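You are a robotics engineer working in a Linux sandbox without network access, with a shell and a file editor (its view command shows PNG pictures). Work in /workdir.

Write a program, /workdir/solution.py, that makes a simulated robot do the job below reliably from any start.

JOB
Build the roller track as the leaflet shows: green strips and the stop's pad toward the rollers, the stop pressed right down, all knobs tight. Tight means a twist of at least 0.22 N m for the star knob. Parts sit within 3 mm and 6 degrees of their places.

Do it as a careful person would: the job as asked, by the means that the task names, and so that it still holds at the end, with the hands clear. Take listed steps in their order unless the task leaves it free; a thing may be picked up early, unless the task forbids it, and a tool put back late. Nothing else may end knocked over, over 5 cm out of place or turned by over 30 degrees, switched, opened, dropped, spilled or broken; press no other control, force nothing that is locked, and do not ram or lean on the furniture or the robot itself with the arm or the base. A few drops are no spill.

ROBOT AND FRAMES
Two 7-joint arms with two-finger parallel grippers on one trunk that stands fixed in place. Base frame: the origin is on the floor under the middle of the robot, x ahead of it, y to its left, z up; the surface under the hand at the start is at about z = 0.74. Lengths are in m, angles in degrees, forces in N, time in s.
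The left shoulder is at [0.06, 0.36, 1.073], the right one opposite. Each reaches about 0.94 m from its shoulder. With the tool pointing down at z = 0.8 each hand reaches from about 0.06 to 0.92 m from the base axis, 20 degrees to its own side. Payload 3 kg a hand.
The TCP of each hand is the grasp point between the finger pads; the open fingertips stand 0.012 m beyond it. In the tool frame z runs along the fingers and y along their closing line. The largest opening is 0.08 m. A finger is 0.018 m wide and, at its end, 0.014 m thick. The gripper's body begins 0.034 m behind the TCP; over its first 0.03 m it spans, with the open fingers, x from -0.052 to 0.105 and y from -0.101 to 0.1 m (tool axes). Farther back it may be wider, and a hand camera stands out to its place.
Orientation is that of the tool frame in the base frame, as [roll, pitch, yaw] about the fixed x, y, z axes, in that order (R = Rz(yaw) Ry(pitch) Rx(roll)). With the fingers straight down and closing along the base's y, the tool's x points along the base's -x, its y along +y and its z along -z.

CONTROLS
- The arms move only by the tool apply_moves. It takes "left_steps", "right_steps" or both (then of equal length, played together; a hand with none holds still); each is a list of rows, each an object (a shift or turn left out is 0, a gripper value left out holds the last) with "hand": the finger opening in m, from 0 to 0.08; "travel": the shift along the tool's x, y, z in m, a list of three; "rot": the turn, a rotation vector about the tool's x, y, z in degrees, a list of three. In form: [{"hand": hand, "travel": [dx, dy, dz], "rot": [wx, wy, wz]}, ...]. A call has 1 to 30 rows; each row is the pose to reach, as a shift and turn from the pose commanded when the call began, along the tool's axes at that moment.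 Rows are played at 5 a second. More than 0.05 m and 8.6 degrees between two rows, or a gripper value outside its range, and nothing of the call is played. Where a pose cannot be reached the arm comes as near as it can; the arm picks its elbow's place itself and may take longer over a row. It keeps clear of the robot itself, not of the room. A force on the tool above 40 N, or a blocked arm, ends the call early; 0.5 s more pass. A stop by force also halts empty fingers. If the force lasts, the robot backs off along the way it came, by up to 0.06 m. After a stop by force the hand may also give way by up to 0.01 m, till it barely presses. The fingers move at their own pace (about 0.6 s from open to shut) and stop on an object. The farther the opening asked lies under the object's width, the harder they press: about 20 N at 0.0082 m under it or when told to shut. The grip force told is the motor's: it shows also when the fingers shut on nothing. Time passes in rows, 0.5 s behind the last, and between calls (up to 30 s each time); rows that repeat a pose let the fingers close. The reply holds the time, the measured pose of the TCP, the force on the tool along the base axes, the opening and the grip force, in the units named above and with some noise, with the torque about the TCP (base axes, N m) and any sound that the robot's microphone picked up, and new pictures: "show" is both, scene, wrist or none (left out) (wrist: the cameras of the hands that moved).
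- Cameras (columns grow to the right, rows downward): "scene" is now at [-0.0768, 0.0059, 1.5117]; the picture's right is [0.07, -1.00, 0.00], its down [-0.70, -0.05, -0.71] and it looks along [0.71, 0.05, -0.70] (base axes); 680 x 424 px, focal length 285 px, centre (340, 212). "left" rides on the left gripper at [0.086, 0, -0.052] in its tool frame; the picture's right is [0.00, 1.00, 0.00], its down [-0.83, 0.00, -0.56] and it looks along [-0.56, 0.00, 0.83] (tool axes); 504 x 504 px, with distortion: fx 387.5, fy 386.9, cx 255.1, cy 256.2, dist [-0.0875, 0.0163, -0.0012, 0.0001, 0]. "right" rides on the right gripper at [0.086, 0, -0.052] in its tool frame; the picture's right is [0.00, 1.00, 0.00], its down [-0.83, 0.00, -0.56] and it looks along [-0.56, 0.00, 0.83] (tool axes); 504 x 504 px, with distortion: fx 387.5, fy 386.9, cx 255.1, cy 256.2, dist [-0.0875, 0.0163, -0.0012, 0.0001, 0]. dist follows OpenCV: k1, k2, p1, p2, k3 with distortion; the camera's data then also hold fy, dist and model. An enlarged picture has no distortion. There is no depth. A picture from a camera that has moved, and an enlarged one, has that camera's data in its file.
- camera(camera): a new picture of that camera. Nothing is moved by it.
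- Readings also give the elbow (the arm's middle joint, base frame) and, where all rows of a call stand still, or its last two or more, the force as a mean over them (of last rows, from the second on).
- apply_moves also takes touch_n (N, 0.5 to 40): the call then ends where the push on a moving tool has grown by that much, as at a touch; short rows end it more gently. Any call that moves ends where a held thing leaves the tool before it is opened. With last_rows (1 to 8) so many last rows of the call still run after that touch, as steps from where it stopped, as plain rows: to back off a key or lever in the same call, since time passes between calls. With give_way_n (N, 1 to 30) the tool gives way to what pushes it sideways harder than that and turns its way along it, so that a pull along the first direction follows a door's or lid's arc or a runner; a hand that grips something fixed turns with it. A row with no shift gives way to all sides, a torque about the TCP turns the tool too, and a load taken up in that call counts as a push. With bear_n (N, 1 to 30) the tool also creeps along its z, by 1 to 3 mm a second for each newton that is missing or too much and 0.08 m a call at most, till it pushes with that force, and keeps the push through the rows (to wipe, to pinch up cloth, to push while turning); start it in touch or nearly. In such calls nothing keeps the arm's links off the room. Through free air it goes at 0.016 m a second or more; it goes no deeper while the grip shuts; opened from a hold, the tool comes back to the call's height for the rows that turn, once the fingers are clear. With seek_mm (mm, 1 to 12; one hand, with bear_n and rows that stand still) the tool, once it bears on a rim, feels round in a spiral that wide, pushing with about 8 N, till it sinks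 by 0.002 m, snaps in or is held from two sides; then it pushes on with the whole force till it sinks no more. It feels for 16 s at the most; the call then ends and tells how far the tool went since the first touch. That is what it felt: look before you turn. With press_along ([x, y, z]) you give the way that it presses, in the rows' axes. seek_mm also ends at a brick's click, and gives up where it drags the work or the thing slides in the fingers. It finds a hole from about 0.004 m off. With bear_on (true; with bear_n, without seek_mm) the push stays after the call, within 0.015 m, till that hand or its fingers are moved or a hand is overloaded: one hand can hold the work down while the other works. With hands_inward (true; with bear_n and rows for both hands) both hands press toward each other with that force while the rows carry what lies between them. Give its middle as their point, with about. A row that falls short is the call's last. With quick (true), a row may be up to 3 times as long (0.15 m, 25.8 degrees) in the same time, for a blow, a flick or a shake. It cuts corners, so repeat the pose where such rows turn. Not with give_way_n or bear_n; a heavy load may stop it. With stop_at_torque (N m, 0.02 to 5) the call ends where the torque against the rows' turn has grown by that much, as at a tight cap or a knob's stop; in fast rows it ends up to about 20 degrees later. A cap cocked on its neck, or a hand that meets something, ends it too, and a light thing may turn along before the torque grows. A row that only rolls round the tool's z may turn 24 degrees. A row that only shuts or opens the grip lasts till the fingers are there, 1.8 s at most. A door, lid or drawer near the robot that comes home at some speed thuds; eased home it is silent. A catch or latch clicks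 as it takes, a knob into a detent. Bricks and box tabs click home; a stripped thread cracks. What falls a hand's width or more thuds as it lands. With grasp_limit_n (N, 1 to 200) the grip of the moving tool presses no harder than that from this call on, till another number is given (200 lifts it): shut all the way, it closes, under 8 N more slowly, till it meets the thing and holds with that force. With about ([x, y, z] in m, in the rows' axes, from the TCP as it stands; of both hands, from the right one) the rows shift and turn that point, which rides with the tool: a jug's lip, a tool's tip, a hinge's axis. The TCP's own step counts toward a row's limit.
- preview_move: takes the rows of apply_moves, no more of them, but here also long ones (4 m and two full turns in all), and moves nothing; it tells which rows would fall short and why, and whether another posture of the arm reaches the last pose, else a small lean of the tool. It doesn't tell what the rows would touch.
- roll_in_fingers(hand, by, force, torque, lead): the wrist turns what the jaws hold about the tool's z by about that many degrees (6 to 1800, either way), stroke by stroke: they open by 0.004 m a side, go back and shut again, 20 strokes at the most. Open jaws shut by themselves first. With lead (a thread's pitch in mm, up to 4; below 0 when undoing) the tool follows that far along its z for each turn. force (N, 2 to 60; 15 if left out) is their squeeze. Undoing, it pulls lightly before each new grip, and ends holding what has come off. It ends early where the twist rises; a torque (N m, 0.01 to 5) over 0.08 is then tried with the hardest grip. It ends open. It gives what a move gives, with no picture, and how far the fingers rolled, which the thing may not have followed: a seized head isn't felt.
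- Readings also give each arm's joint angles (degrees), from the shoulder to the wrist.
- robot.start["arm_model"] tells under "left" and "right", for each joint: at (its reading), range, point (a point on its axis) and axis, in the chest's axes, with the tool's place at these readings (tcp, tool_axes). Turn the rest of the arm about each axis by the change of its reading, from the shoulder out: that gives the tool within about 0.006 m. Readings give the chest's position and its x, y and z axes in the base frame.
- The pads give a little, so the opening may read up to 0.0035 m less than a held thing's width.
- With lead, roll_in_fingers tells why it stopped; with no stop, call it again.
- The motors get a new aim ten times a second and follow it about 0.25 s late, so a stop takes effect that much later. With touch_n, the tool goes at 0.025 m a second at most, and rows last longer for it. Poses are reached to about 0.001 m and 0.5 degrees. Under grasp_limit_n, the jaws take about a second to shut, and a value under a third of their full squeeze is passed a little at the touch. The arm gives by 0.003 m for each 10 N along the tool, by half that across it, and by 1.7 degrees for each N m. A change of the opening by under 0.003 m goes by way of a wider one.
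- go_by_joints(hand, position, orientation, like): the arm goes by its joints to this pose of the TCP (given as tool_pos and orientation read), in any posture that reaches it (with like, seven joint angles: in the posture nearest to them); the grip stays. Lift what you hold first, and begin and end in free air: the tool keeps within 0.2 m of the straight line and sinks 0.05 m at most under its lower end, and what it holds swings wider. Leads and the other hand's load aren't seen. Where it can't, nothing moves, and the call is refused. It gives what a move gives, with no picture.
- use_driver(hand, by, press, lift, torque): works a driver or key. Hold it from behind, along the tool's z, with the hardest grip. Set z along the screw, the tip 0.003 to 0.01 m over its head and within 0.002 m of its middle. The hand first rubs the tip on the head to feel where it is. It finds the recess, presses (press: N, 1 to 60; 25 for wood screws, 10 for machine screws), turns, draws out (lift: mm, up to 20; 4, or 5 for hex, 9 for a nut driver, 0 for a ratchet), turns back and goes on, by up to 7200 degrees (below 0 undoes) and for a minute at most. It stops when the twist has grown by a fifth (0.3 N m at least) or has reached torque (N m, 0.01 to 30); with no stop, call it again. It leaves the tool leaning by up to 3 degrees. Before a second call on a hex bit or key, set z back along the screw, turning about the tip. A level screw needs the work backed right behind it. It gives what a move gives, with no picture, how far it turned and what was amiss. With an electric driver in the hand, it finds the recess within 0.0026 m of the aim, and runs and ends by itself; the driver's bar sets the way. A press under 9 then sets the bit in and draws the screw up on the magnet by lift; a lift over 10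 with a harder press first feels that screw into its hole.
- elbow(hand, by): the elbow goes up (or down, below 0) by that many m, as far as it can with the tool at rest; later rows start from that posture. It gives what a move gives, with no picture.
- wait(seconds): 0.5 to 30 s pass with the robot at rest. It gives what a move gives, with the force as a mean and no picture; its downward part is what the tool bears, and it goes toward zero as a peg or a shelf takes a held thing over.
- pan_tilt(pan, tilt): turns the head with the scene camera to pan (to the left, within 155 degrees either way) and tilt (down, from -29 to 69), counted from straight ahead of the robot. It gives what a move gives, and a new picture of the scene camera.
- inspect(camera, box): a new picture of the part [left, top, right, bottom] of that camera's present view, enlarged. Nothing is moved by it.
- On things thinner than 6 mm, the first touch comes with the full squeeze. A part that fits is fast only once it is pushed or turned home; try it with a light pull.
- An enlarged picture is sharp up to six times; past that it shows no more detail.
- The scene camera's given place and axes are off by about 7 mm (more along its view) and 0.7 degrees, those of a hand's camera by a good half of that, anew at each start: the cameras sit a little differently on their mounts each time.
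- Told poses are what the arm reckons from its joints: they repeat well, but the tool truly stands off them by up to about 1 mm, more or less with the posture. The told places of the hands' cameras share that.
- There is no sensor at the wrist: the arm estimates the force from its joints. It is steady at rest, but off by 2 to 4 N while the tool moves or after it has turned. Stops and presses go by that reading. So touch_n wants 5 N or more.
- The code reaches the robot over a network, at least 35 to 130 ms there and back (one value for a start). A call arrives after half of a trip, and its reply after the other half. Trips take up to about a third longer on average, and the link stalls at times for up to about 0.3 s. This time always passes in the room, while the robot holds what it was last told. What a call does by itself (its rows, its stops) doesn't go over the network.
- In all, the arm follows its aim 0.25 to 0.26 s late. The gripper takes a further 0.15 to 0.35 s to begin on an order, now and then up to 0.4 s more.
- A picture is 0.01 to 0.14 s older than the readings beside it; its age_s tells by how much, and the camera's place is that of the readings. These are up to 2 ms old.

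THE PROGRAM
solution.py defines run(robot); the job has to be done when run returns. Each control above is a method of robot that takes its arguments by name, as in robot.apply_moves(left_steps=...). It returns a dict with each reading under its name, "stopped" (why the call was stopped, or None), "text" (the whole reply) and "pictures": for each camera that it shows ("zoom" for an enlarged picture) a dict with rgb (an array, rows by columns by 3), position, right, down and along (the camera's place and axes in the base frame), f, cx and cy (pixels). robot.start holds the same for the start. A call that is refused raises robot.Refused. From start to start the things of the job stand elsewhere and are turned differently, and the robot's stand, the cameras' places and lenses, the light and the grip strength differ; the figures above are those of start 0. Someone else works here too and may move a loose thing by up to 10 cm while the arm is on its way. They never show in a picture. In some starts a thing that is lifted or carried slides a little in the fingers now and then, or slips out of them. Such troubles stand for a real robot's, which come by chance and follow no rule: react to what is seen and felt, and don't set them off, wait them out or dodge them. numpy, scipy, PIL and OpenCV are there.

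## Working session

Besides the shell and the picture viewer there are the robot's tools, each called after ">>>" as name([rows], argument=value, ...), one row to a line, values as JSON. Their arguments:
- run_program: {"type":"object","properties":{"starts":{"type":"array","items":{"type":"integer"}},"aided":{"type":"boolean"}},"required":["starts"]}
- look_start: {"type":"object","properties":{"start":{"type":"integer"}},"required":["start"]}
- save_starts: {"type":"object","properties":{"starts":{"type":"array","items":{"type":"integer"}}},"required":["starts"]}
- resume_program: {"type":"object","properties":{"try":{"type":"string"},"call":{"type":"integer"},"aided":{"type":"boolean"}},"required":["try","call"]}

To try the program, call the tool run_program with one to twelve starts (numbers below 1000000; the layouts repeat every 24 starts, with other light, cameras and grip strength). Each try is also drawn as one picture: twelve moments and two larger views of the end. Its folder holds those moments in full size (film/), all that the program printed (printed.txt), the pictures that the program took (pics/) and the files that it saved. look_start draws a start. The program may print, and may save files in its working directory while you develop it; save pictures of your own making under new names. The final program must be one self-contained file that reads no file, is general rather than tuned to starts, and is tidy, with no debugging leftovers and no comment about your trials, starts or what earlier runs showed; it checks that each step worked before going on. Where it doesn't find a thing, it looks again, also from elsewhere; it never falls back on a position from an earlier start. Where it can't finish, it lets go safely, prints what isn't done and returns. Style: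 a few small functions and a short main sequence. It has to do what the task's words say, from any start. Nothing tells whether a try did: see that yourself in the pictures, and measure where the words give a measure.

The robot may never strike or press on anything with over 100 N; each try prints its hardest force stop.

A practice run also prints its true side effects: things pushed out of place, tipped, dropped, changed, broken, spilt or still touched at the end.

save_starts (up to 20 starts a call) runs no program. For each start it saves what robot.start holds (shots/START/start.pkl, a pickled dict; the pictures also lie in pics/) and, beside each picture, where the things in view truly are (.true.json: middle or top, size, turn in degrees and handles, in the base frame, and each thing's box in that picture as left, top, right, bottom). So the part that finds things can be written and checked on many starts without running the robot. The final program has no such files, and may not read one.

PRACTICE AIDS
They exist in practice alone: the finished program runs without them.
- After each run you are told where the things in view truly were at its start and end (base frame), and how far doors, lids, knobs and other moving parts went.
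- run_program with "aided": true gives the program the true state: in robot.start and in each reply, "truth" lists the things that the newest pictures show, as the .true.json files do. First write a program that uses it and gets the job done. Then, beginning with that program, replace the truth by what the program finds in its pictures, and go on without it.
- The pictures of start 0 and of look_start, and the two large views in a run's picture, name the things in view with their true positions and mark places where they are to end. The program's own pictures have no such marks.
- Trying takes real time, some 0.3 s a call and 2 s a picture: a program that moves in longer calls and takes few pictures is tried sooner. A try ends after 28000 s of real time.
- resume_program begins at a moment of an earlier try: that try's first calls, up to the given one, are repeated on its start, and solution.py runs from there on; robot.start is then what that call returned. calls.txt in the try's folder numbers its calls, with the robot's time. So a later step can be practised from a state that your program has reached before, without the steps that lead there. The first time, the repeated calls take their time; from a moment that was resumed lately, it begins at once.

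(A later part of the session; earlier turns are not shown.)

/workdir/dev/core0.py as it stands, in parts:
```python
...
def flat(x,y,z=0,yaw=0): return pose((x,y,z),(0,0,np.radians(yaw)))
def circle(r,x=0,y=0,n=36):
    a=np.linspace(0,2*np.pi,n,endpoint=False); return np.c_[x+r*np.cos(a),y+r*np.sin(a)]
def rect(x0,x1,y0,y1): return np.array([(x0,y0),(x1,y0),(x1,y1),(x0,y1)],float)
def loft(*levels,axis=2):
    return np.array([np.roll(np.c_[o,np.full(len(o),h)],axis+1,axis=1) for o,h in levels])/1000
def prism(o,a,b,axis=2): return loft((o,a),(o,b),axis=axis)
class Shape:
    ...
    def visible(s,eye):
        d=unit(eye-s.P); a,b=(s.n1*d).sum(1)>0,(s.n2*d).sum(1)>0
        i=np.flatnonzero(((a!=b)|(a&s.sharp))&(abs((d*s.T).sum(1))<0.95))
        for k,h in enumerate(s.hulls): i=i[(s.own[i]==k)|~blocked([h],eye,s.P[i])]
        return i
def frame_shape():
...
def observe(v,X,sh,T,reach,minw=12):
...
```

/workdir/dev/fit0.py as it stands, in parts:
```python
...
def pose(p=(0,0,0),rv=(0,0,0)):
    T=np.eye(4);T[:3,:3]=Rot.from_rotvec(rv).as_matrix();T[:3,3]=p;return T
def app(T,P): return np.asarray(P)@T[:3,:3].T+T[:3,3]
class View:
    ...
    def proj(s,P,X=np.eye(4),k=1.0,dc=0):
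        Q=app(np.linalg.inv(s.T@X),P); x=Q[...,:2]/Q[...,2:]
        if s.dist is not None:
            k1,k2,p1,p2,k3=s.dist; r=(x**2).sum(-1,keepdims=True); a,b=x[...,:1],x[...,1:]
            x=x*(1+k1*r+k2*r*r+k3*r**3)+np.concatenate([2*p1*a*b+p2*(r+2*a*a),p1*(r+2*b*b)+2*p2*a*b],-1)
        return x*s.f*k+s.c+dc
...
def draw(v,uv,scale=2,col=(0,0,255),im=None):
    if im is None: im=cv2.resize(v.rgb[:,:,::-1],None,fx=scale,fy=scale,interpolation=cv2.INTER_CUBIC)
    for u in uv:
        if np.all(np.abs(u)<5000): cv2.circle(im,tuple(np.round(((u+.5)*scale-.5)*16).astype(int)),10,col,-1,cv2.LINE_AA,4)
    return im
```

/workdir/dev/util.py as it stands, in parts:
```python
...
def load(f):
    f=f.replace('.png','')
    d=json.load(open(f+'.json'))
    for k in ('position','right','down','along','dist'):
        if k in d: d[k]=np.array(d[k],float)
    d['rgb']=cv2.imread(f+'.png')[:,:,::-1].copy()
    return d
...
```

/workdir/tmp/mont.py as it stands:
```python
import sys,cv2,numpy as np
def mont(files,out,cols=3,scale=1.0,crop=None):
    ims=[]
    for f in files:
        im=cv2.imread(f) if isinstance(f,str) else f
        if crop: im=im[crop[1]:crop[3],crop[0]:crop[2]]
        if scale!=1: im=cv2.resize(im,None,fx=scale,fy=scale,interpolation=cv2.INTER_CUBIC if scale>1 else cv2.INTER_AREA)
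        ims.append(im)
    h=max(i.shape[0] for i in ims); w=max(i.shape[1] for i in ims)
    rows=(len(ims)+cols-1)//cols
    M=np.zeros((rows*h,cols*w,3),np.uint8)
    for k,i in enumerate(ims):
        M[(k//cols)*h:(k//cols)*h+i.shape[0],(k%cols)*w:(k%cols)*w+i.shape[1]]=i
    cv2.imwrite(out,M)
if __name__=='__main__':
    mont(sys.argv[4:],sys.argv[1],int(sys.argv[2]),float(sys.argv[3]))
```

>>> run_program(starts=[4,8,6,11])

```text
start 4: the program ran to its end; ended at 34 s after 15 calls; force stops 0; side effects: none; picture: runs/006_start4/film.png
truly, at the start (base frame, m): steel roller middle [0.798, 0.369, 0.76], turned -102.0 degrees; steel roller middle [0.774, 0.256, 0.76], turned -102.0 degrees; steel roller middle [0.779, -0.261, 0.76], turned -93.0 degrees; steel roller middle [0.776, -0.319, 0.76], turned -93.0 degrees; brake roller middle [0.786, 0.313, 0.76], turned -102.0 degrees; steel roller middle [0.773, -0.377, 0.76], turned -93.0 degrees; guide rail middle [0.597, 0.291, 0.75], turned -68.0 degrees; guide rail middle [0.589, -0.263, 0.75], turned -88.0 degrees; star knob middle [0.649, -0.412, 0.751], turned -76.0 degrees; star knob middle [0.708, -0.493, 0.751], turned -94.0 degrees; star knob middle [0.799, -0.497, 0.751], turned -90.0 degrees; star knob middle [0.893, -0.374, 0.751], turned -108.0 degrees; end stop middle [0.826, 0.45, 0.766], turned -85.0 degrees; roller cradle middle [0.776, -0.319, 0.749], turned -93.0 degrees; roller cradle middle [0.786, 0.313, 0.749], turned -102.0 degrees
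truly, at the end (base frame, m): steel roller middle [0.798, 0.369, 0.76], turned -102.0 degrees; steel roller middle [0.774, 0.256, 0.76], turned -102.0 degrees; steel roller middle [0.779, -0.261, 0.76], turned -93.0 degrees; steel roller middle [0.776, -0.319, 0.76], turned -93.0 degrees; brake roller middle [0.786, 0.313, 0.76], turned -102.0 degrees; steel roller middle [0.773, -0.377, 0.76], turned -93.0 degrees; guide rail middle [0.597, 0.291, 0.75], turned -68.0 degrees; guide rail middle [0.589, -0.263, 0.75], turned -88.0 degrees; star knob middle [0.649, -0.412, 0.751], turned -76.0 degrees; star knob middle [0.708, -0.493, 0.751], turned -94.0 degrees; star knob middle [0.799, -0.497, 0.751], turned -90.0 degrees; star knob middle [0.893, -0.374, 0.751], turned -108.0 degrees; end stop middle [0.826, 0.45, 0.766], turned -85.0 degrees
right t 1.6 at [ 0.5601 -0.4001  1.1505] err [ 0.1 -0.1  0.5] [ 0.1 -0.1  0. ] F [ 0.8 -1.9 -0.7] w 0.08 0.0 q [-1.5, -10.6, -2.9, 118.8, -0.4, 71.7, -4.3] None
left t 3.2 at [0.5601 0.4004 1.1503] err [0.1 0.4 0.3] [-0.1  0.  -0.1] F [-0.9 -0.8 -0.4] w 0.08 0.0 q [1.4, -10.7, -5.6, 118.8, -0.9, 71.8, -3.9] None
right t 7.0 at [ 0.7996 -0.1103  0.9466] err [-0.4   -0.102 -1.394] [-0.3  0.3 -0.2] F [ 2.4 -0.1 -0.7] w 0.08 0.0 q [12.6, 54.0, 11.3, 54.4, -9.7, 72.7, -67.6] None
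right t 10.0 at [ 0.7092 -0.0422  0.9808] err [-0.9276 -0.7983 -0.27  ] [ 0.15 -0.17  0.  ] F [ 2.2 -0.5 -1. ] w 0.08 0.0 q [24.9, 36.0, 1.5, 79.8, -0.9, 63.9, 11.5] None
right t 12.8 at [ 0.7518 -0.0532  0.9478] err [ 0.4945  0.6857 -0.194 ] [0.  0.  0.2] F [-1.2 -1.5  0.6] w 0.08 0.1 q [29.8, 46.2, -9.0, 67.8, 7.1, 66.5, 70.5] None
right t 15.7 at [ 0.7573 -0.1279  0.8976] err [-0.0602 -0.3977  0.5538] [-0.09 -0.02  0.06] F [1.2 0.1 0.1] w 0.08 0.0 q [16.9, 35.8, 1.3, 102.6, -7.1, 16.7, 9.2] None
right t 18.7 at [ 0.5591 -0.3999  1.1493] err [-0.9  0.1 -0.7] [ 0.1 -0.2 -0.3] F [ 1.5 -0.4 -1.2] w 0.08 0.0 q [-0.4, -10.8, -3.9, 119.2, -0.7, 71.4, -3.7] None
left t 22.2 at [0.8008 0.1109 0.948 ] err [0.8   0.702 0.006] [ 0.3 -0.1  0.1] F [-0.8 -0.3 -2.4] w 0.08 0.0 q [13.8, 53.7, 9.1, 54.5, -8.0, 72.2, -68.3] None
left t 25.2 at [0.7101 0.041  0.981 ] err [-0.0276 -0.4017 -0.07  ] [-0.19  0.05  0.1 ] F [ 0.1 -0.5 -1. ] w 0.08 0.1 q [26.6, 36.3, -0.7, 79.2, 0.7, 64.4, 10.8] None
left t 28.0 at [0.7512 0.0534 0.9473] err [-0.1055 -0.4857 -0.694 ] [0.21 0.09 0.1 ] F [-0.5  0.7  1.7] w 0.08 0.1 q [31.2, 46.4, -11.1, 67.8, 8.5, 66.8, 70.1] None
left t 30.8 at [0.7575 0.128  0.8971] err [0.1398 0.4977 0.0538] [-0.05 -0.19 -0.3 ] F [-0.9 -0.1 -0.2] w 0.08 0.1 q [18.1, 35.8, 0.2, 102.8, -4.8, 16.3, 7.2] None
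left t 33.7 at [0.5599 0.3997 1.1493] err [-0.1 -0.3 -0.7] [-0.2 -0.1 -0.2] F [-0.1  0.9 -0.8] w 0.08 0.0 q [1.8, -10.7, -6.0, 119.0, -0.9, 71.6, -4.0] None

start 8: the program ran to its end; ended at 33 s after 15 calls; force stops 0; side effects: none; picture: runs/006_start8/film.png
truly, at the start (base frame, m): steel roller middle [0.752, 0.363, 0.76], turned -93.0 degrees; steel roller middle [0.745, 0.247, 0.76], turned -93.0 degrees; steel roller middle [0.736, -0.248, 0.76], turned -91.0 degrees; steel roller middle [0.735, -0.306, 0.76], turned -91.0 degrees; brake roller middle [0.748, 0.305, 0.76], turned -93.0 degrees; steel roller middle [0.734, -0.364, 0.76], turned -91.0 degrees; guide rail middle [0.633, 0.183, 0.75], turned -91.0 degrees; guide rail middle [0.59, -0.202, 0.75], turned -90.0 degrees; star knob middle [0.563, -0.431, 0.751], turned -99.0 degrees; star knob middle [0.686, -0.457, 0.751], turned -107.0 degrees; star knob middle [0.766, -0.488, 0.751], turned -112.0 degrees; star knob middle [0.864, -0.33, 0.751], turned -103.0 degrees; end stop middle [0.657, 0.447, 0.766], turned -79.0 degrees; roller cradle middle [0.735, -0.306, 0.749], turned -91.0 degrees; roller cradle middle [0.748, 0.305, 0.749], turned -93.0 degrees
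truly, at the end (base frame, m): steel roller middle [0.752, 0.363, 0.76], turned -93.0 degrees; steel roller middle [0.745, 0.247, 0.76], turned -93.0 degrees; steel roller middle [0.736, -0.248, 0.76], turned -91.0 degrees; steel roller middle [0.735, -0.306, 0.76], turned -91.0 degrees; brake roller middle [0.748, 0.305, 0.76], turned -93.0 degrees; steel roller middle [0.734, -0.364, 0.76], turned -91.0 degrees; guide rail middle [0.633, 0.183, 0.75], turned -91.0 degrees; guide rail middle [0.59, -0.202, 0.75], turned -90.0 degrees; star knob middle [0.563, -0.431, 0.751], turned -99.0 degrees; star knob middle [0.686, -0.457, 0.751], turned -107.0 degrees; star knob middle [0.766, -0.488, 0.751], turned -112.0 degrees; star knob middle [0.864, -0.33, 0.751], turned -103.0 degrees; end stop middle [0.657, 0.447, 0.766], turned -79.0 degrees
right t 2.0 at [ 0.5606 -0.4003  1.1504] err [ 0.6 -0.3  0.4] [ 0.1 -0.1  0. ] F [ 0.2 -0.2  1.5] w 0.0799 0.2 q [0.9, -10.6, -5.1, 118.8, -0.8, 71.7, -3.9] None
left t 3.7 at [0.5601 0.4005 1.1497] err [ 0.1  0.5 -0.3] [-0.2  0.  -0.2] F [ 0.7 -0.2 -0.5] w 0.0799 0.0 q [1.8, -10.6, -6.1, 118.8, -1.0, 71.8, -4.0] None
right t 7.2 at [ 0.7985 -0.11    0.9466] err [-1.5    0.198 -1.394] [-0.3  0.2 -0.1] F [ 4.6 -2.1  1.2] w 0.0799 0.1 q [13.6, 53.5, 9.5, 55.1, -8.2, 72.3, -68.1] None
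right t 10.2 at [ 0.7104 -0.0423  0.9815] err [ 0.2724 -0.8983  0.43  ] [ 0.05 -0.19  0.3 ] F [2.3 0.  1.6] w 0.0799 0.0 q [26.3, 36.1, -0.4, 79.5, 0.2, 64.1, 10.6] None
right t 13.0 at [ 0.7511 -0.0531  0.9473] err [-0.2055  0.7857 -0.694 ] [-0.05  0.22 -0.3 ] F [-2.6  1.2  2.4] w 0.0799 0.0 q [30.9, 46.4, -10.7, 67.8, 8.5, 66.8, 70.4] None
right t 15.7 at [ 0.7577 -0.1273  0.8976] err [0.3398 0.2023 0.5538] [ 0.23 -0.15  0.18] F [ 0.7 -3.1  0.9] w 0.0799 0.0 q [17.7, 35.8, 0.5, 102.8, -5.1, 16.3, 7.5] None
right t 18.5 at [ 0.5598 -0.4002  1.1498] err [-0.2 -0.2 -0.2] [ 0.2 -0.1  0.2] F [ 0.4 -0.3  0.4] w 0.0799 0.1 q [1.7, -10.7, -5.9, 118.9, -0.9, 71.7, -4.0] None
left t 21.9 at [0.8009 0.1112 0.9473] err [ 0.9    1.002 -0.694] [0.1 0.2 0.1] F [ 1.2 -0.8 -1.2] w 0.0799 0.1 q [13.8, 54.0, 8.9, 54.1, -7.5, 72.6, -68.5] None
left t 24.8 at [0.7094 0.0411 0.9806] err [-0.7276 -0.3017 -0.47  ] [-0.17 -0.26  0.3 ] F [-0.3  1.6 -1.3] w 0.0799 0.1 q [27.0, 36.1, -1.1, 79.6, 0.7, 64.0, 11.0] None
left t 27.6 at [0.7515 0.0538 0.9479] err [ 0.1945 -0.0857 -0.094 ] [ 0.13  0.15 -0.3 ] F [-2.7  2.2 -1.6] w 0.0799 0.0 q [31.3, 46.4, -11.3, 67.7, 8.8, 66.9, 69.6] None
left t 30.4 at [0.7574 0.1277 0.8975] err [0.0398 0.1977 0.4538] [ 0.15 -0.14  0.18] F [ 0.   0.3 -0.4] w 0.0799 0.0 q [18.8, 35.8, -0.5, 102.7, -4.9, 16.5, 7.9] None
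left t 33.3 at [0.5607 0.401  1.1505] err [0.7 1.  0.5] [ 0.1 -0.   0. ] F [0.  3.  1.5] w 0.0799 0.0 q [2.5, -10.6, -6.6, 118.6, -1.4, 71.8, -3.6] None

start 6: the program ran to its end; ended at 34 s after 15 calls; force stops 0; side effects: none; picture: runs/006_start6/film.png
truly, at the start (base frame, m): steel roller middle [0.783, 0.378, 0.76], turned -88.0 degrees; steel roller middle [0.786, 0.262, 0.76], turned -88.0 degrees; steel roller middle [0.774, -0.25, 0.76], turned -106.0 degrees; steel roller middle [0.759, -0.306, 0.76], turned -106.0 degrees; brake roller middle [0.785, 0.32, 0.76], turned -88.0 degrees; steel roller middle [0.743, -0.361, 0.76], turned -106.0 degrees; guide rail middle [0.615, 0.156, 0.75], turned -82.0 degrees; guide rail middle [0.585, -0.186, 0.75], turned -89.0 degrees; star knob middle [0.599, -0.451, 0.751], turned -87.0 degrees; star knob middle [0.654, -0.476, 0.751], turned -121.0 degrees; star knob middle [0.784, -0.466, 0.751], turned -107.0 degrees; star knob middle [0.889, -0.418, 0.751], turned -112.0 degrees; end stop middle [0.79, 0.469, 0.766], turned -56.0 degrees; roller cradle middle [0.759, -0.306, 0.749], turned -106.0 degrees; roller cradle middle [0.785, 0.32, 0.749], turned -88.0 degrees
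truly, at the end (base frame, m): steel roller middle [0.783, 0.378, 0.76], turned -88.0 degrees; steel roller middle [0.786, 0.262, 0.76], turned -88.0 degrees; steel roller middle [0.774, -0.25, 0.76], turned -106.0 degrees; steel roller middle [0.759, -0.306, 0.76], turned -106.0 degrees; brake roller middle [0.785, 0.32, 0.76], turned -88.0 degrees; steel roller middle [0.743, -0.361, 0.76], turned -106.0 degrees; guide rail middle [0.615, 0.156, 0.75], turned -82.0 degrees; guide rail middle [0.585, -0.186, 0.75], turned -89.0 degrees; star knob middle [0.599, -0.451, 0.751], turned -87.0 degrees; star knob middle [0.654, -0.476, 0.751], turned -121.0 degrees; star knob middle [0.784, -0.466, 0.751], turned -107.0 degrees; star knob middle [0.889, -0.418, 0.751], turned -112.0 degrees; end stop middle [0.79, 0.469, 0.766], turned -56.0 degrees
right t 1.4 at [ 0.5598 -0.4002  1.1495] err [-0.2 -0.2 -0.5] [ 0.1 -0.1  0. ] F [2.7 1.  0.2] w 0.0799 0.1 q [-0.7, -10.7, -3.7, 119.0, -0.6, 71.6, -4.2] None
left t 3.3 at [0.56   0.4008 1.1498] err [ 0.   0.8 -0.2] [-0.1  0.  -0.1] F [1.4 1.2 0. ] w 0.0799 0.1 q [0.7, -10.6, -5.0, 118.8, -0.8, 71.7, -4.1] None
right t 7.2 at [ 0.8003 -0.1104  0.9475] err [ 0.3   -0.202 -0.494] [-0.3  0.2 -0. ] F [0.8 1.6 0.7] w 0.0799 0.0 q [13.0, 54.1, 10.6, 54.0, -9.2, 72.9, -67.9] None
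right t 10.2 at [ 0.7093 -0.0416  0.9813] err [-0.8276 -0.1983  0.23  ] [ 0.24 -0.14  0.  ] F [ 1.5 -0.9 -0.9] w 0.0799 0.0 q [25.4, 36.1, 0.9, 79.6, -0.4, 64.2, 11.3] None
right t 13.1 at [ 0.752  -0.0537  0.9477] err [ 0.6945  0.1857 -0.294 ] [0.15 0.13 0.2 ] F [ 2.7 -1.2  0.2] w 0.0799 0.0 q [30.1, 46.2, -9.6, 67.9, 7.7, 66.5, 70.2] None
right t 15.9 at [ 0.7567 -0.1277  0.8977] err [-0.6602 -0.1977  0.6538] [-0.03  0.1  -0.3 ] F [2.  1.5 0.9] w 0.0799 0.1 q [17.4, 35.7, 0.9, 102.6, -6.6, 16.9, 9.2] None
right t 18.8 at [ 0.5595 -0.3995  1.1496] err [-0.5  0.5 -0.4] [-0.1 -0.3 -0. ] F [2.4 2.3 0.2] w 0.0799 0.1 q [1.0, -10.9, -5.1, 119.2, -1.1, 71.3, -3.7] None
left t 22.3 at [0.8005 0.1106 0.9477] err [ 0.5    0.402 -0.294] [0.3 0.2 0.3] F [1.7 3.8 2.4] w 0.0799 0.1 q [13.5, 54.0, 9.6, 54.1, -8.4, 72.8, -68.0] None
left t 25.3 at [0.7097 0.0415 0.9811] err [-0.4276  0.0983  0.03  ] [-0.   0.  -0.3] F [1.9 1.9 1.7] w 0.0799 0.1 q [26.2, 36.2, -0.1, 79.3, 0.1, 64.5, 10.7] None
left t 28.2 at [0.7512 0.0544 0.9478] err [-0.1055  0.5143 -0.194 ] [ 0.01 -0.14  0.2 ] F [ 2.  -0.1 -0.5] w 0.0799 0.1 q [30.9, 45.9, -10.6, 68.6, 8.2, 66.0, 70.3] None
left t 31.0 at [0.7576 0.1267 0.8971] err [ 0.2398 -0.8023  0.0538] [-0.   0.  -0.2] F [-0.9 -0.5 -1.3] w 0.0799 0.0 q [17.9, 35.9, 0.5, 102.5, -5.5, 16.7, 7.9] None
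left t 33.9 at [0.559  0.4008 1.1488] err [-1.   0.8 -1.2] [-0.4 -0.4 -0.1] F [0.3 1.2 0.1] w 0.0799 0.1 q [1.2, -11.0, -5.6, 119.4, -0.7, 71.2, -4.2] None

start 11: the program ran to its end; ended at 33 s after 15 calls; force stops 0; side effects: none; picture: runs/006_start11/film.png
truly, at the start (base frame, m): steel roller middle [0.758, 0.348, 0.76], turned -68.0 degrees; steel roller middle [0.801, 0.24, 0.76], turned -68.0 degrees; steel roller middle [0.837, -0.237, 0.76], turned -93.0 degrees; steel roller middle [0.833, -0.295, 0.76], turned -93.0 degrees; brake roller middle [0.779, 0.294, 0.76], turned -68.0 degrees; steel roller middle [0.83, -0.353, 0.76], turned -93.0 degrees; guide rail middle [0.563, 0.192, 0.75], turned -90.0 degrees; guide rail middle [0.583, -0.236, 0.75], turned -105.0 degrees; star knob middle [0.66, -0.431, 0.751], turned -88.0 degrees; star knob middle [0.687, -0.338, 0.751], turned -127.0 degrees; star knob middle [0.721, -0.47, 0.751], turned -116.0 degrees; star knob middle [0.797, -0.433, 0.751], turned -66.0 degrees; end stop middle [0.848, 0.473, 0.766], turned -65.0 degrees; roller cradle middle [0.779, 0.294, 0.749], turned -68.0 degrees
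truly, at the end (base frame, m): steel roller middle [0.758, 0.348, 0.76], turned -68.0 degrees; steel roller middle [0.801, 0.24, 0.76], turned -68.0 degrees; steel roller middle [0.837, -0.237, 0.76], turned -93.0 degrees; steel roller middle [0.833, -0.295, 0.76], turned -93.0 degrees; brake roller middle [0.779, 0.294, 0.76], turned -68.0 degrees; steel roller middle [0.83, -0.353, 0.76], turned -93.0 degrees; guide rail middle [0.563, 0.192, 0.75], turned -90.0 degrees; guide rail middle [0.583, -0.236, 0.75], turned -105.0 degrees; star knob middle [0.66, -0.431, 0.751], turned -88.0 degrees; star knob middle [0.687, -0.338, 0.751], turned -127.0 degrees; star knob middle [0.721, -0.47, 0.751], turned -116.0 degrees; star knob middle [0.797, -0.433, 0.751], turned -66.0 degrees; end stop middle [0.848, 0.473, 0.766], turned -65.0 degrees
right t 1.8 at [ 0.5601 -0.4008  1.1501] err [ 0.1 -0.8  0.1] [ 0.2 -0.1  0. ] F [-0.2  0.8  0.6] w 0.08 0.0 q [3.1, -10.7, -7.3, 118.9, -1.2, 71.7, -3.7] None
left t 3.2 at [0.5599 0.4006 1.1495] err [-0.1  0.6 -0.5] [-0.1  0.1  0. ] F [-1.6 -0.2 -1.8] w 0.08 0.0 q [-1.8, -10.5, -2.7, 118.8, -0.4, 71.8, -4.4] None
right t 6.9 at [ 0.7992 -0.1102  0.9462] err [-0.8   -0.002 -1.794] [-0.3  0.1  0.1] F [-2.1  3.5  1.1] w 0.08 0.1 q [14.4, 53.4, 7.9, 55.2, -6.9, 72.0, -68.8] None
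right t 9.9 at [ 0.7109 -0.0409  0.9816] err [0.7724 0.5017 0.53  ] [ 0.12 -0.07  0.2 ] F [-0.9 -0.2 -0.1] w 0.08 0.0 q [27.6, 36.4, -2.0, 79.0, 1.5, 64.5, 10.1] None
right t 12.8 at [ 0.7504 -0.0541  0.9478] err [-0.9055 -0.2143 -0.194 ] [-0.26  0.31 -0.3 ] F [ 0.7 -1.2  0.5] w 0.08 0.0 q [31.9, 46.4, -12.3, 67.9, 9.5, 67.0, 69.8] None
right t 15.6 at [ 0.7581 -0.1275  0.8964] err [ 0.7398  0.0023 -0.6462] [ 0.25 -0.24 -0.02] F [-0.4  0.4  1.8] w 0.08 0.0 q [20.0, 36.0, -1.7, 102.7, -1.8, 16.0, 5.5] None
right t 18.4 at [ 0.5603 -0.3992  1.1501] err [0.3 0.8 0.1] [ 0.2 -0.2  0.3] F [-0.5 -0.1 -0.7] w 0.08 0.1 q [5.3, -10.9, -9.1, 119.0, -1.6, 71.6, -3.6] None
left t 21.8 at [0.8006 0.11   0.9485] err [ 0.6   -0.198  0.506] [-0.1 -0.1  0.1] F [-0.5  5.5  1.7] w 0.08 0.1 q [12.4, 53.7, 11.6, 54.9, -9.8, 72.1, -67.6] None
left t 24.8 at [0.7097 0.0411 0.9807] err [-0.4276 -0.3017 -0.37  ] [ 0.26 -0.17  0.  ] F [ 0.1  2.  -0.2] w 0.08 0.1 q [25.0, 36.3, 1.6, 79.3, -1.4, 64.4, 11.9] None
left t 27.6 at [0.7514 0.0538 0.948 ] err [ 0.0945 -0.0857  0.006 ] [ 0.12  0.29 -0.2 ] F [-0.9 -2.9 -3. ] w 0.08 0.1 q [29.6, 46.3, -8.8, 67.5, 6.9, 67.1, 70.5] None
left t 30.4 at [0.7571 0.1272 0.8972] err [-0.2602 -0.3023  0.1538] [-0.05 -0.19 -0.1 ] F [-1.6  3.9 -1.1] w 0.08 0.1 q [16.7, 35.8, 1.6, 102.8, -7.4, 16.4, 9.4] None
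left t 33.2 at [0.56   0.4003 1.1485] err [ 0.   0.3 -1.5] [-0.4 -0.3  0.3] F [ 0.5  0.5 -1.2] w 0.08 0.1 q [-0.7, -10.8, -3.8, 119.3, -0.3, 71.2, -4.0] None
```

```bash
cd /workdir; cat > dev/cal0.py <<'E'
from core0 import *
FR=frame_shape(); I=np.eye(4)
def coarse(v):
    g=v.im.mean(2)
    top=np.array([(x,y+d,0.05) for x in (-.086,-.07,.07,.086) for y in np.arange(-.168,.113,.056) for d in (-.017,.017)])
    neg=np.array([(x,y,0.05) for x in (-.095,-.061,.061,.095) for y in np.arange(-.16,.165,.032)]+[(x,y,0.05) for x in (-.078,.078) for y in (-.22,-.215,-.21,.173,.177,.183)]*2)
    best=None
    G=np.stack(np.meshgrid(np.arange(.78,.88,.002),np.arange(-.04,.05,.002),[0.74]),-1).reshape(-1,1,3)
    for yaw in range(-3,4):
        R=flat(0,0,0,yaw)
        def val(P):
            uv=v.proj(G+app(R,P)).astype(np.float32); return cv2.remap(g,uv[...,0],uv[...,1],cv2.INTER_LINEAR,borderMode=cv2.BORDER_REPLICATE).mean(1)
        sc=val(top)-val(neg); k=sc.argmax()
        if best is None or sc[k]>best[0]: best=(sc[k],*G[k,0,:2],yaw)
    return best[1:]
def calib(views,x0):
    x=np.r_[x0[0],x0[1],.74,0,0,np.radians(x0[2]),np.zeros(6)]
    for reach in (12,9,6,4,3,2,2):
        obs=[observe(v,pose(x[6:9],x[9:]),FR,pose(x[:3],x[3:6]),reach) for v in views]
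        def res(x):
            F,X=pose(x[:3],x[3:6]),pose(x[6:9],x[9:])
            return np.concatenate([((v.proj(app(F,FR.P[i]),X)-m)*n).sum(1) for v,(i,m,n,q) in zip(views,obs)])
        x=least_squares(res,x,loss='cauchy',f_scale=reach/4,x_scale='jac').x
    return x,[round(o[3],2) for o in obs],np.median(abs(res(x)))
if __name__=='__main__':
  for d in sys.argv[1:]:
    for side in ('right','left'):
        vs=[View(load(f)) for f in sorted(glob.glob(f'{d}/pics/*_{side}.png'))[1:5]]
        x,q,m=calib(vs,coarse(vs[1]))
        x3,q,m=calib(vs[:3],coarse(vs[1]))
        print(d,side,x[:3],np.degrees(x[3:6]).round(2),(x[6:9]*1000).round(1),np.degrees(x[9:]).round(2),np.array(q),round(m,2),((x3-x)[[0,1,2,6,7,8]]*1000).round(1))
E
python3 dev/cal0.py runs/006_start*; python3 tmp/mont.py tmp/a.png 3 1 $(ls runs/006_start*/pics/*zoom.png)
```

```text
runs/006_start11 right [0.8282 0.0121 0.7406] [ 0.09 -0.1  -0.18] [ 1.7 -2.5 -5.1] [-0.28  0.07 -0.16] [0.58 0.61 0.59] 0.29 [ -0.7   0.6  42.9  -1.5  24.8 -35.6]
runs/006_start11 left [0.8259 0.0119 0.7402] [-0.02 -0.01 -0.04] [-0.8  1.7  3.3] [ 0.11  0.49 -0.15] [0.55 0.6  0.71] 0.3 [ -0.1  -0.1  17.1   0.3   9.6 -14.1]
runs/006_start4 right [0.8269 0.0122 0.7393] [-0.02  0.07  0.06] [-1.6  0.5  3.5] [-0.72 -0.02 -0.17] [0.6  0.66 0.58] 0.32 [ -0.1  -0.1 -52.1  -0.4 -29.   43. ]
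runs/006_start4 left [0.8246 0.0352 0.7299] [-0.43 -1.08 -2.31] [ 5.3 -9.   4. ] [-0.9  -1.22  1.77] [0.28 0.27 0.35] 0.71 [  -4.5   -3.4 -424.7    6.1 -230.9  351.9]
runs/006_start6 right [0.8265 0.0122 0.7391] [-0.02  0.15  0.13] [1.5 0.6 7.4] [ 0.29 -0.13 -0.22] [0.62 0.66 0.63] 0.31 [  0.5  -0.4 -86.9   0.6 -48.3  71.8]
runs/006_start6 left [0.8275 0.0349 0.7542] [-0.7   1.16  0.33] [  2.7  19.5 -15.6] [ 2.08 -0.27 -0.37] [0.31 0.2  0.29] 0.62 [    3.8    44.9 -7831.5    24.2 -4407.9  6480.4]
runs/006_start8 right [0.8266 0.0113 0.7392] [ 0.05  0.04 -0.1 ] [ 1.8 -1.  -5.4] [-0.4  -0.16  0.2 ] [0.59 0.61 0.56] 0.29 [-0.5  0.4 10.6 -0.9  6.4 -8.9]
runs/006_start8 left [0.8271 0.0123 0.7393] [ 0.1   0.06 -0.3 ] [2.6 2.4 6.9] [-0.12  0.2  -0.2 ] [0.56 0.63 0.69] 0.33 [ -0.3  -0.6  83.    1.   46.9 -68.5]
```

View /workdir/tmp/a.png

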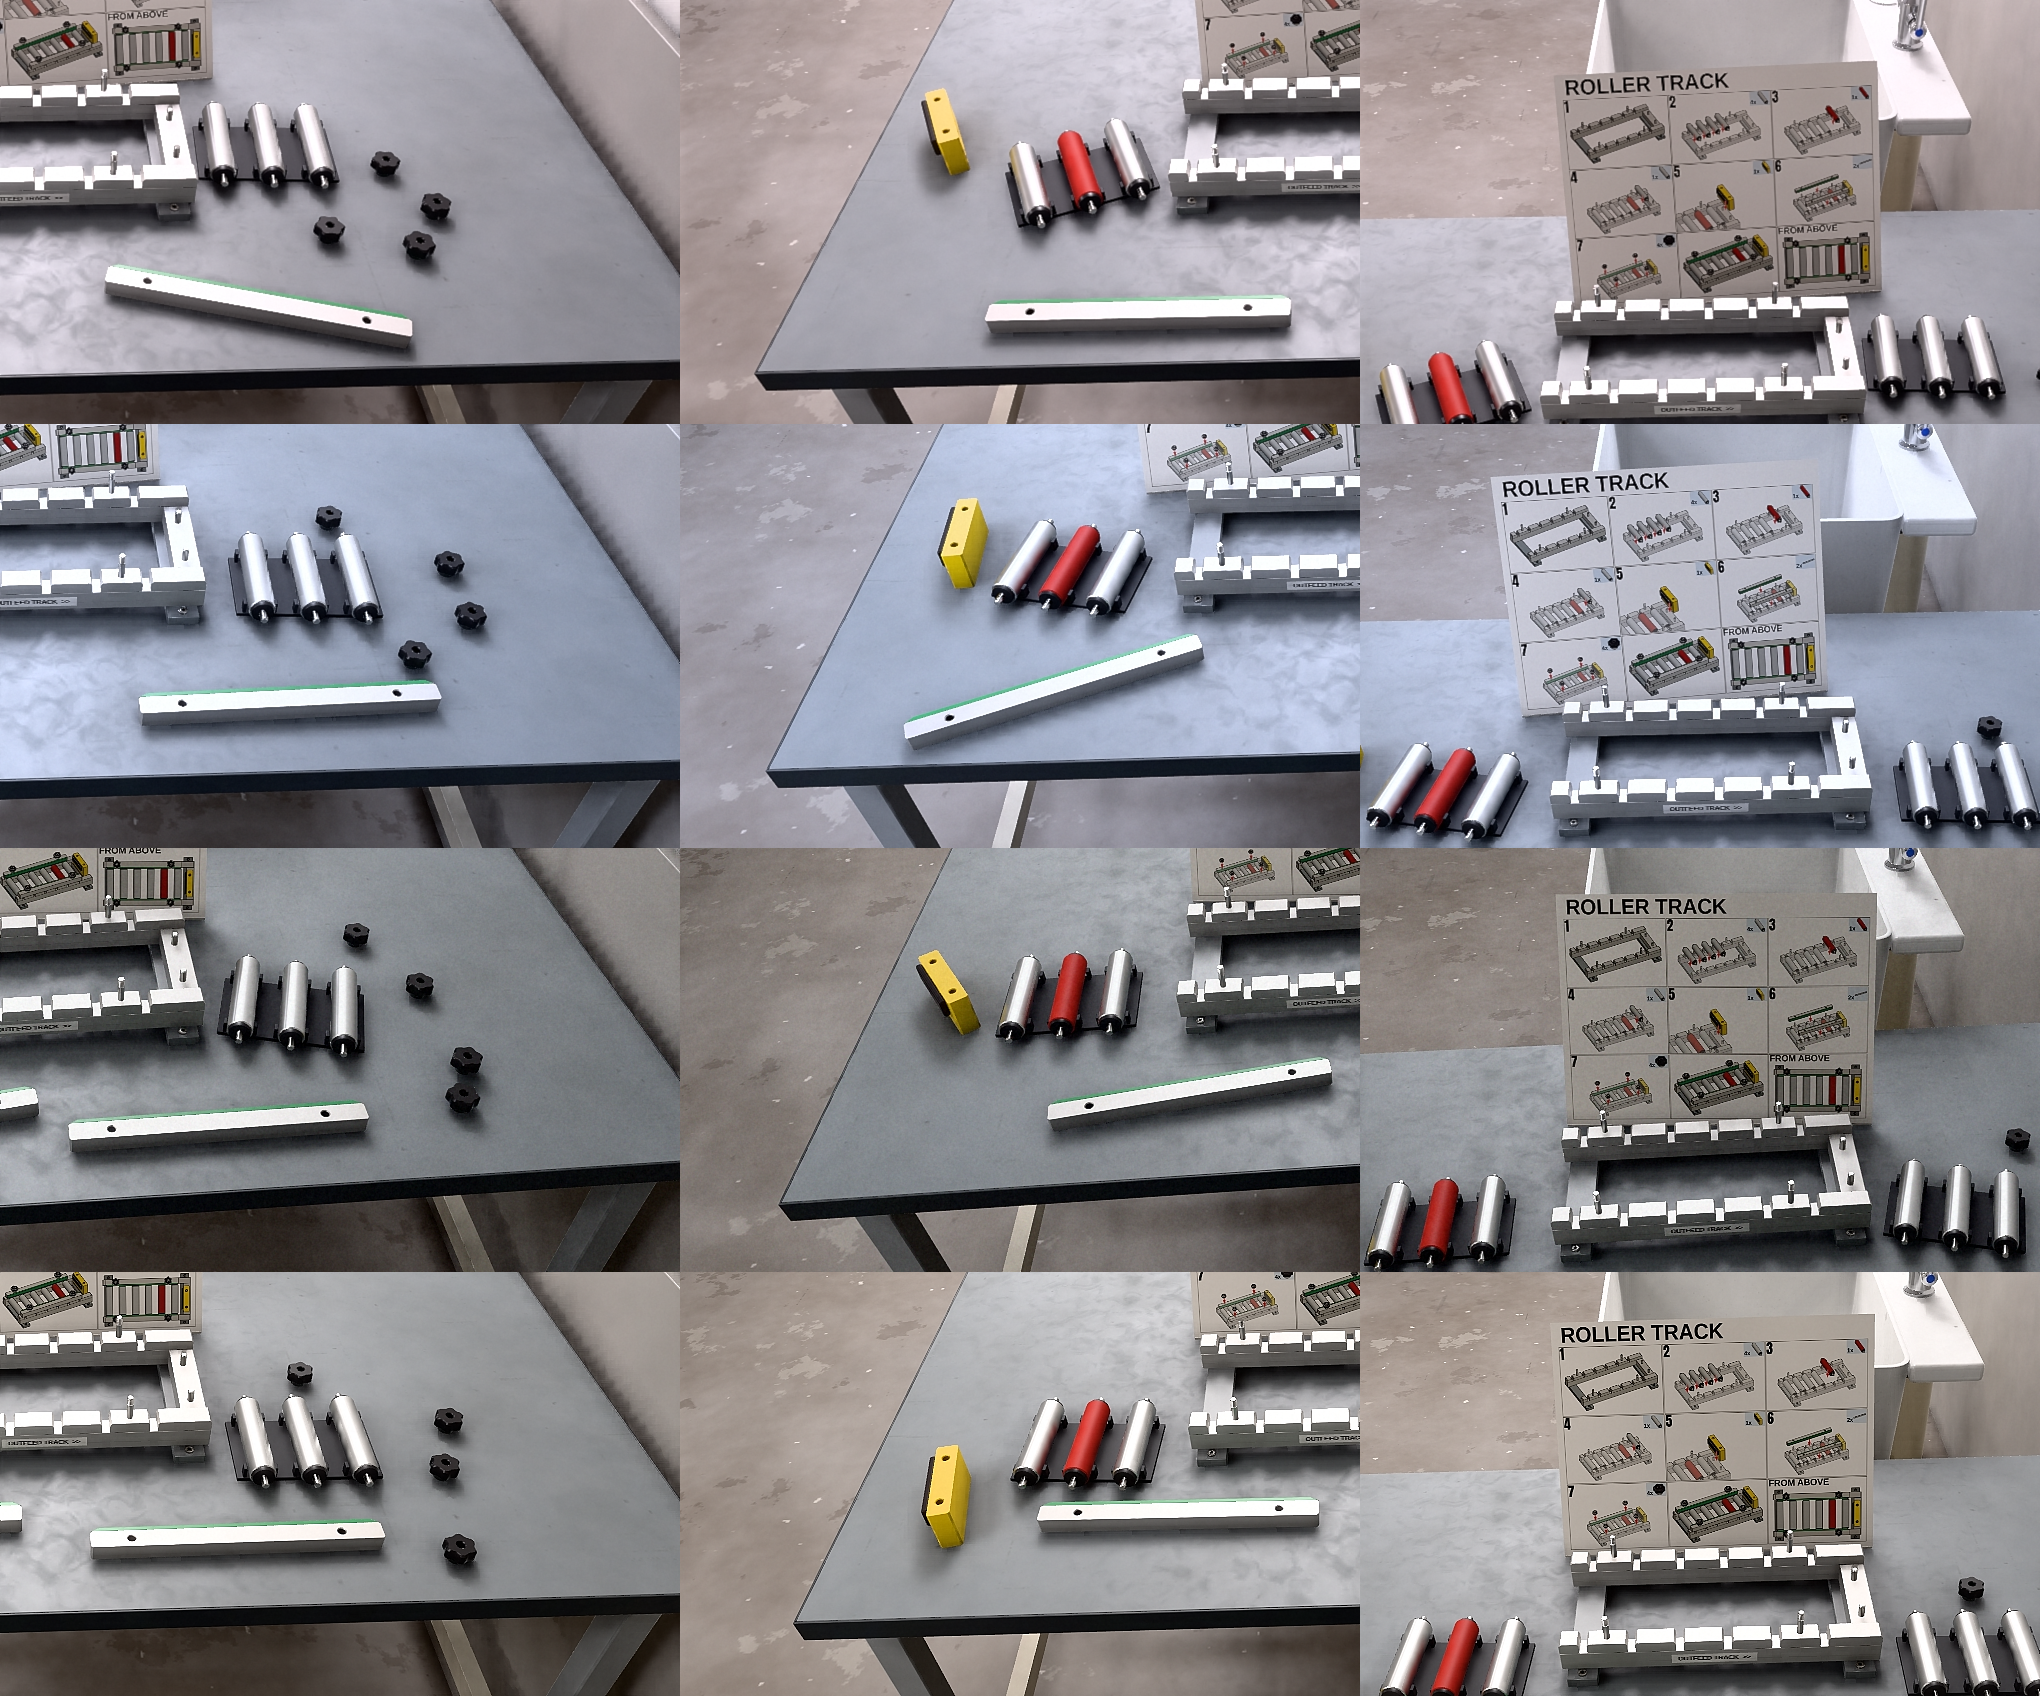

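```bash
cd /workdir; cat > dev/partdims.py <<'E'
from core0 import *
x5=np.load('tmp/x5b.npy'); XR,XL=pose(x5[12:15],x5[15:18]),pose(x5[18:21],x5[21:24])
def V(n,X,d='004'): return View(load(f'runs/{d}_start0/pics/{n:03d}_zoom')),X
def roller(r,h,ch,rc,hc,ra,ha):
    return [loft((circle(r-ch),-h),(circle(r),-h+ch),(circle(r),h-ch),(circle(r-ch),h),axis=0),prism(circle(rc),-hc,hc,0),prism(circle(ra,n=18),-ha,ha,0)]
def star(r0,a,b):
    t=np.linspace(0,2*np.pi,72,endpoint=False); r=r0+a*np.cos(6*t)+b*np.cos(12*t); return np.c_[r*np.cos(t),r*np.sin(t)]
def knob(r0,a,b,c,z0,z1,z2,z3,rh,ro):
    return [loft((star(r0-c,a,b),z0),(star(r0,a,b),z1),(star(r0,a,b),z2),(star(r0-c,a,b),z3)),prism(circle(rh),0,z0),prism(circle(ro),z3-.01,z3)]
def stop(l,w,h,pl,pw,p0,p1,hx,hr):
    return [prism(rect(-l,l,-w,w),0,h),prism(rect(-pl,pl,w,pw),p0,p1)]+[prism(circle(hr,s*hx,0,18),h-.01,h) for s in (-1,1)]
def rail(l,w0,w1,h,gl,gl2,gw,g0,g1,hy,hr):
    return [prism(rect(-w0,w1,-l,l),0,h),prism(np.array([(w1,-gl),(gw,-gl2),(gw,gl2),(w1,gl)]),g0,g1)]+[prism(circle(hr,0,s*hy,18),h-.01,h) for s in (-1,1)]
def fit(fn,g0,views,poses,step=3,reaches=(10,8,6,5,4,3,3,2,2)):
    g0=np.array(g0,float); n=len(poses); x=np.r_[np.ravel(poses),g0]; z0=np.array(poses)[:,2]
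    for it,reach in enumerate(reaches):
        g=x[4*n:].copy(); sh=Shape(step,fn(*g)); J=np.stack([(Shape(step,fn(*(g+.01*e)),sh.counts).P-sh.P)/.01 for e in np.eye(len(g))],-1)
        obs=[(v,X,k)+observe(v,X,sh,flat(*x[4*k:4*k+4]),reach*max(1,v.f[0]/700),8) for v,X in views for k in range(n)]
        def res(x): return np.concatenate([((v.proj(app(flat(*x[4*k:4*k+4]),sh.P[i]+J[i]@(x[4*n:]-g)),X)-m)*nn).sum(1) for v,X,k,i,m,nn,q in obs]+[(x[4*n:]-g0)*(30 if it<2 else .2),(x[2:4*n:4]-z0)*3000])
        x=least_squares(res,x,loss='cauchy',f_scale=reach/4,x_scale='jac',max_nfev=20).x
    print(fn.__name__,x[:4*n],dict(zip(fn.__code__.co_varnames,x[4*n:].round(2).tolist())),np.array([o[-1] for o in obs]).round(2))
    sh=Shape(step,fn(*x[4*n:])); ims=[]
    for v,X in views:
        T=flat(*x[:4]); ims.append(draw(v,v.proj(app(T,sh.P[sh.visible(app(np.linalg.inv(T),(v.T@X)[:3,3]))]),X)))
    return ims
if __name__=='__main__':
  a=fit(roller,[14.5,59,1,12.5,64,4,78],[V(15,XR),V(16,XR)],[(.817,-.303,.7595,4),(.813,-.245,.7595,4)])
  a2=fit(roller,[14.5,59,1,12.5,64,4,78],[V(23,XL),V(26,XL),V(28,XL)],[(.713,.351,.7595,15),(.728,.295,.7595,15)])
  b=fit(knob,[15.8,1.4,-.2,1.5,8,10,20,22,9,5.2],[V(18,XR),V(19,XR),V(67,XR,'005')],[(.66,-.434,.74,2)])
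  c=fit(stop,[55,12,52,45,20,22,44,35,4.7],[V(23,XL),V(26,XL)],[(.723,.462,.74,7)])
  d=fit(rail,[156,11,13,20,152,147,17,2,20,112,4.7],[V(30,XL),V(33,XL)],[(.551,.192,.74,5)],6)
  d2=fit(rail,[156,11,13,20,152,147,17,2,20,112,4.7],[V(10,XR),V(4,XR),V(14,XR,'005'),V(18,XR,'005'),V(23,XR,'005'),(View(load('runs/004_start0/pics/000_right')),XR)],[(.603,-.182,.74,-2)],6)
  mont([a[1],b[1],b[2],c[0],c[1],d2[0]],'tmp/a.png',3,0.66)
E
python3 dev/partdims.py
```

```text
roller [ 0.8164 -0.3038  0.7595  2.9864  0.8126 -0.2444  0.7595  4.2021] {'r': 13.86, 'h': 59.41, 'ch': 0.01, 'rc': 12.41, 'hc': 63.45, 'ra': 3.02, 'ha': 77.47} [0.7  0.65 0.7  0.69]
roller [ 0.7131  0.3506  0.7594 14.4221  0.7277  0.2945  0.7594 14.5072] {'r': 15.11, 'h': 60.19, 'ch': 1.05, 'rc': 12.37, 'hc': 63.87, 'ra': 1.34, 'ha': 76.82} [0.78 0.98 0.72 0.87 0.8  0.83]
knob [ 0.6609 -0.433   0.7394  2.5239] {'r0': 13.86, 'a': -1.28, 'b': -0.02, 'c': 1.5, 'z0': 8.0, 'z1': 7.74, 'z2': 21.8, 'z3': 21.87, 'rh': 8.13, 'ro': 5.32} [0.74 0.69 0.43]
stop [0.7231 0.4614 0.7401 6.9295] {'l': 54.69, 'w': 12.14, 'h': 51.45, 'pl': 44.15, 'pw': 19.59, 'p0': 27.65, 'p1': 48.05, 'hx': 34.93, 'hr': 4.29} [0.91 0.85]
rail [0.5503 0.19   0.7403 4.4925] {'l': 156.42, 'w0': 10.93, 'w1': 11.17, 'h': 18.92, 'gl': 153.79, 'gl2': 148.79, 'gw': 16.68, 'g0': 2.0, 'g1': 18.69, 'hy': 112.04, 'hr': 4.18} [0.92 1.  ]
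rail [ 0.6036 -0.1812  0.7592 -2.1612] {'l': 156.06, 'w0': 11.21, 'w1': 10.84, 'h': -0.06, 'gl': 152.23, 'gl2': 148.65, 'gw': 16.37, 'g0': -12.02, 'g1': -0.04, 'hy': 112.02, 'hr': 4.4} [0.76 0.83 0.97 0.98 0.95 0.86]
```

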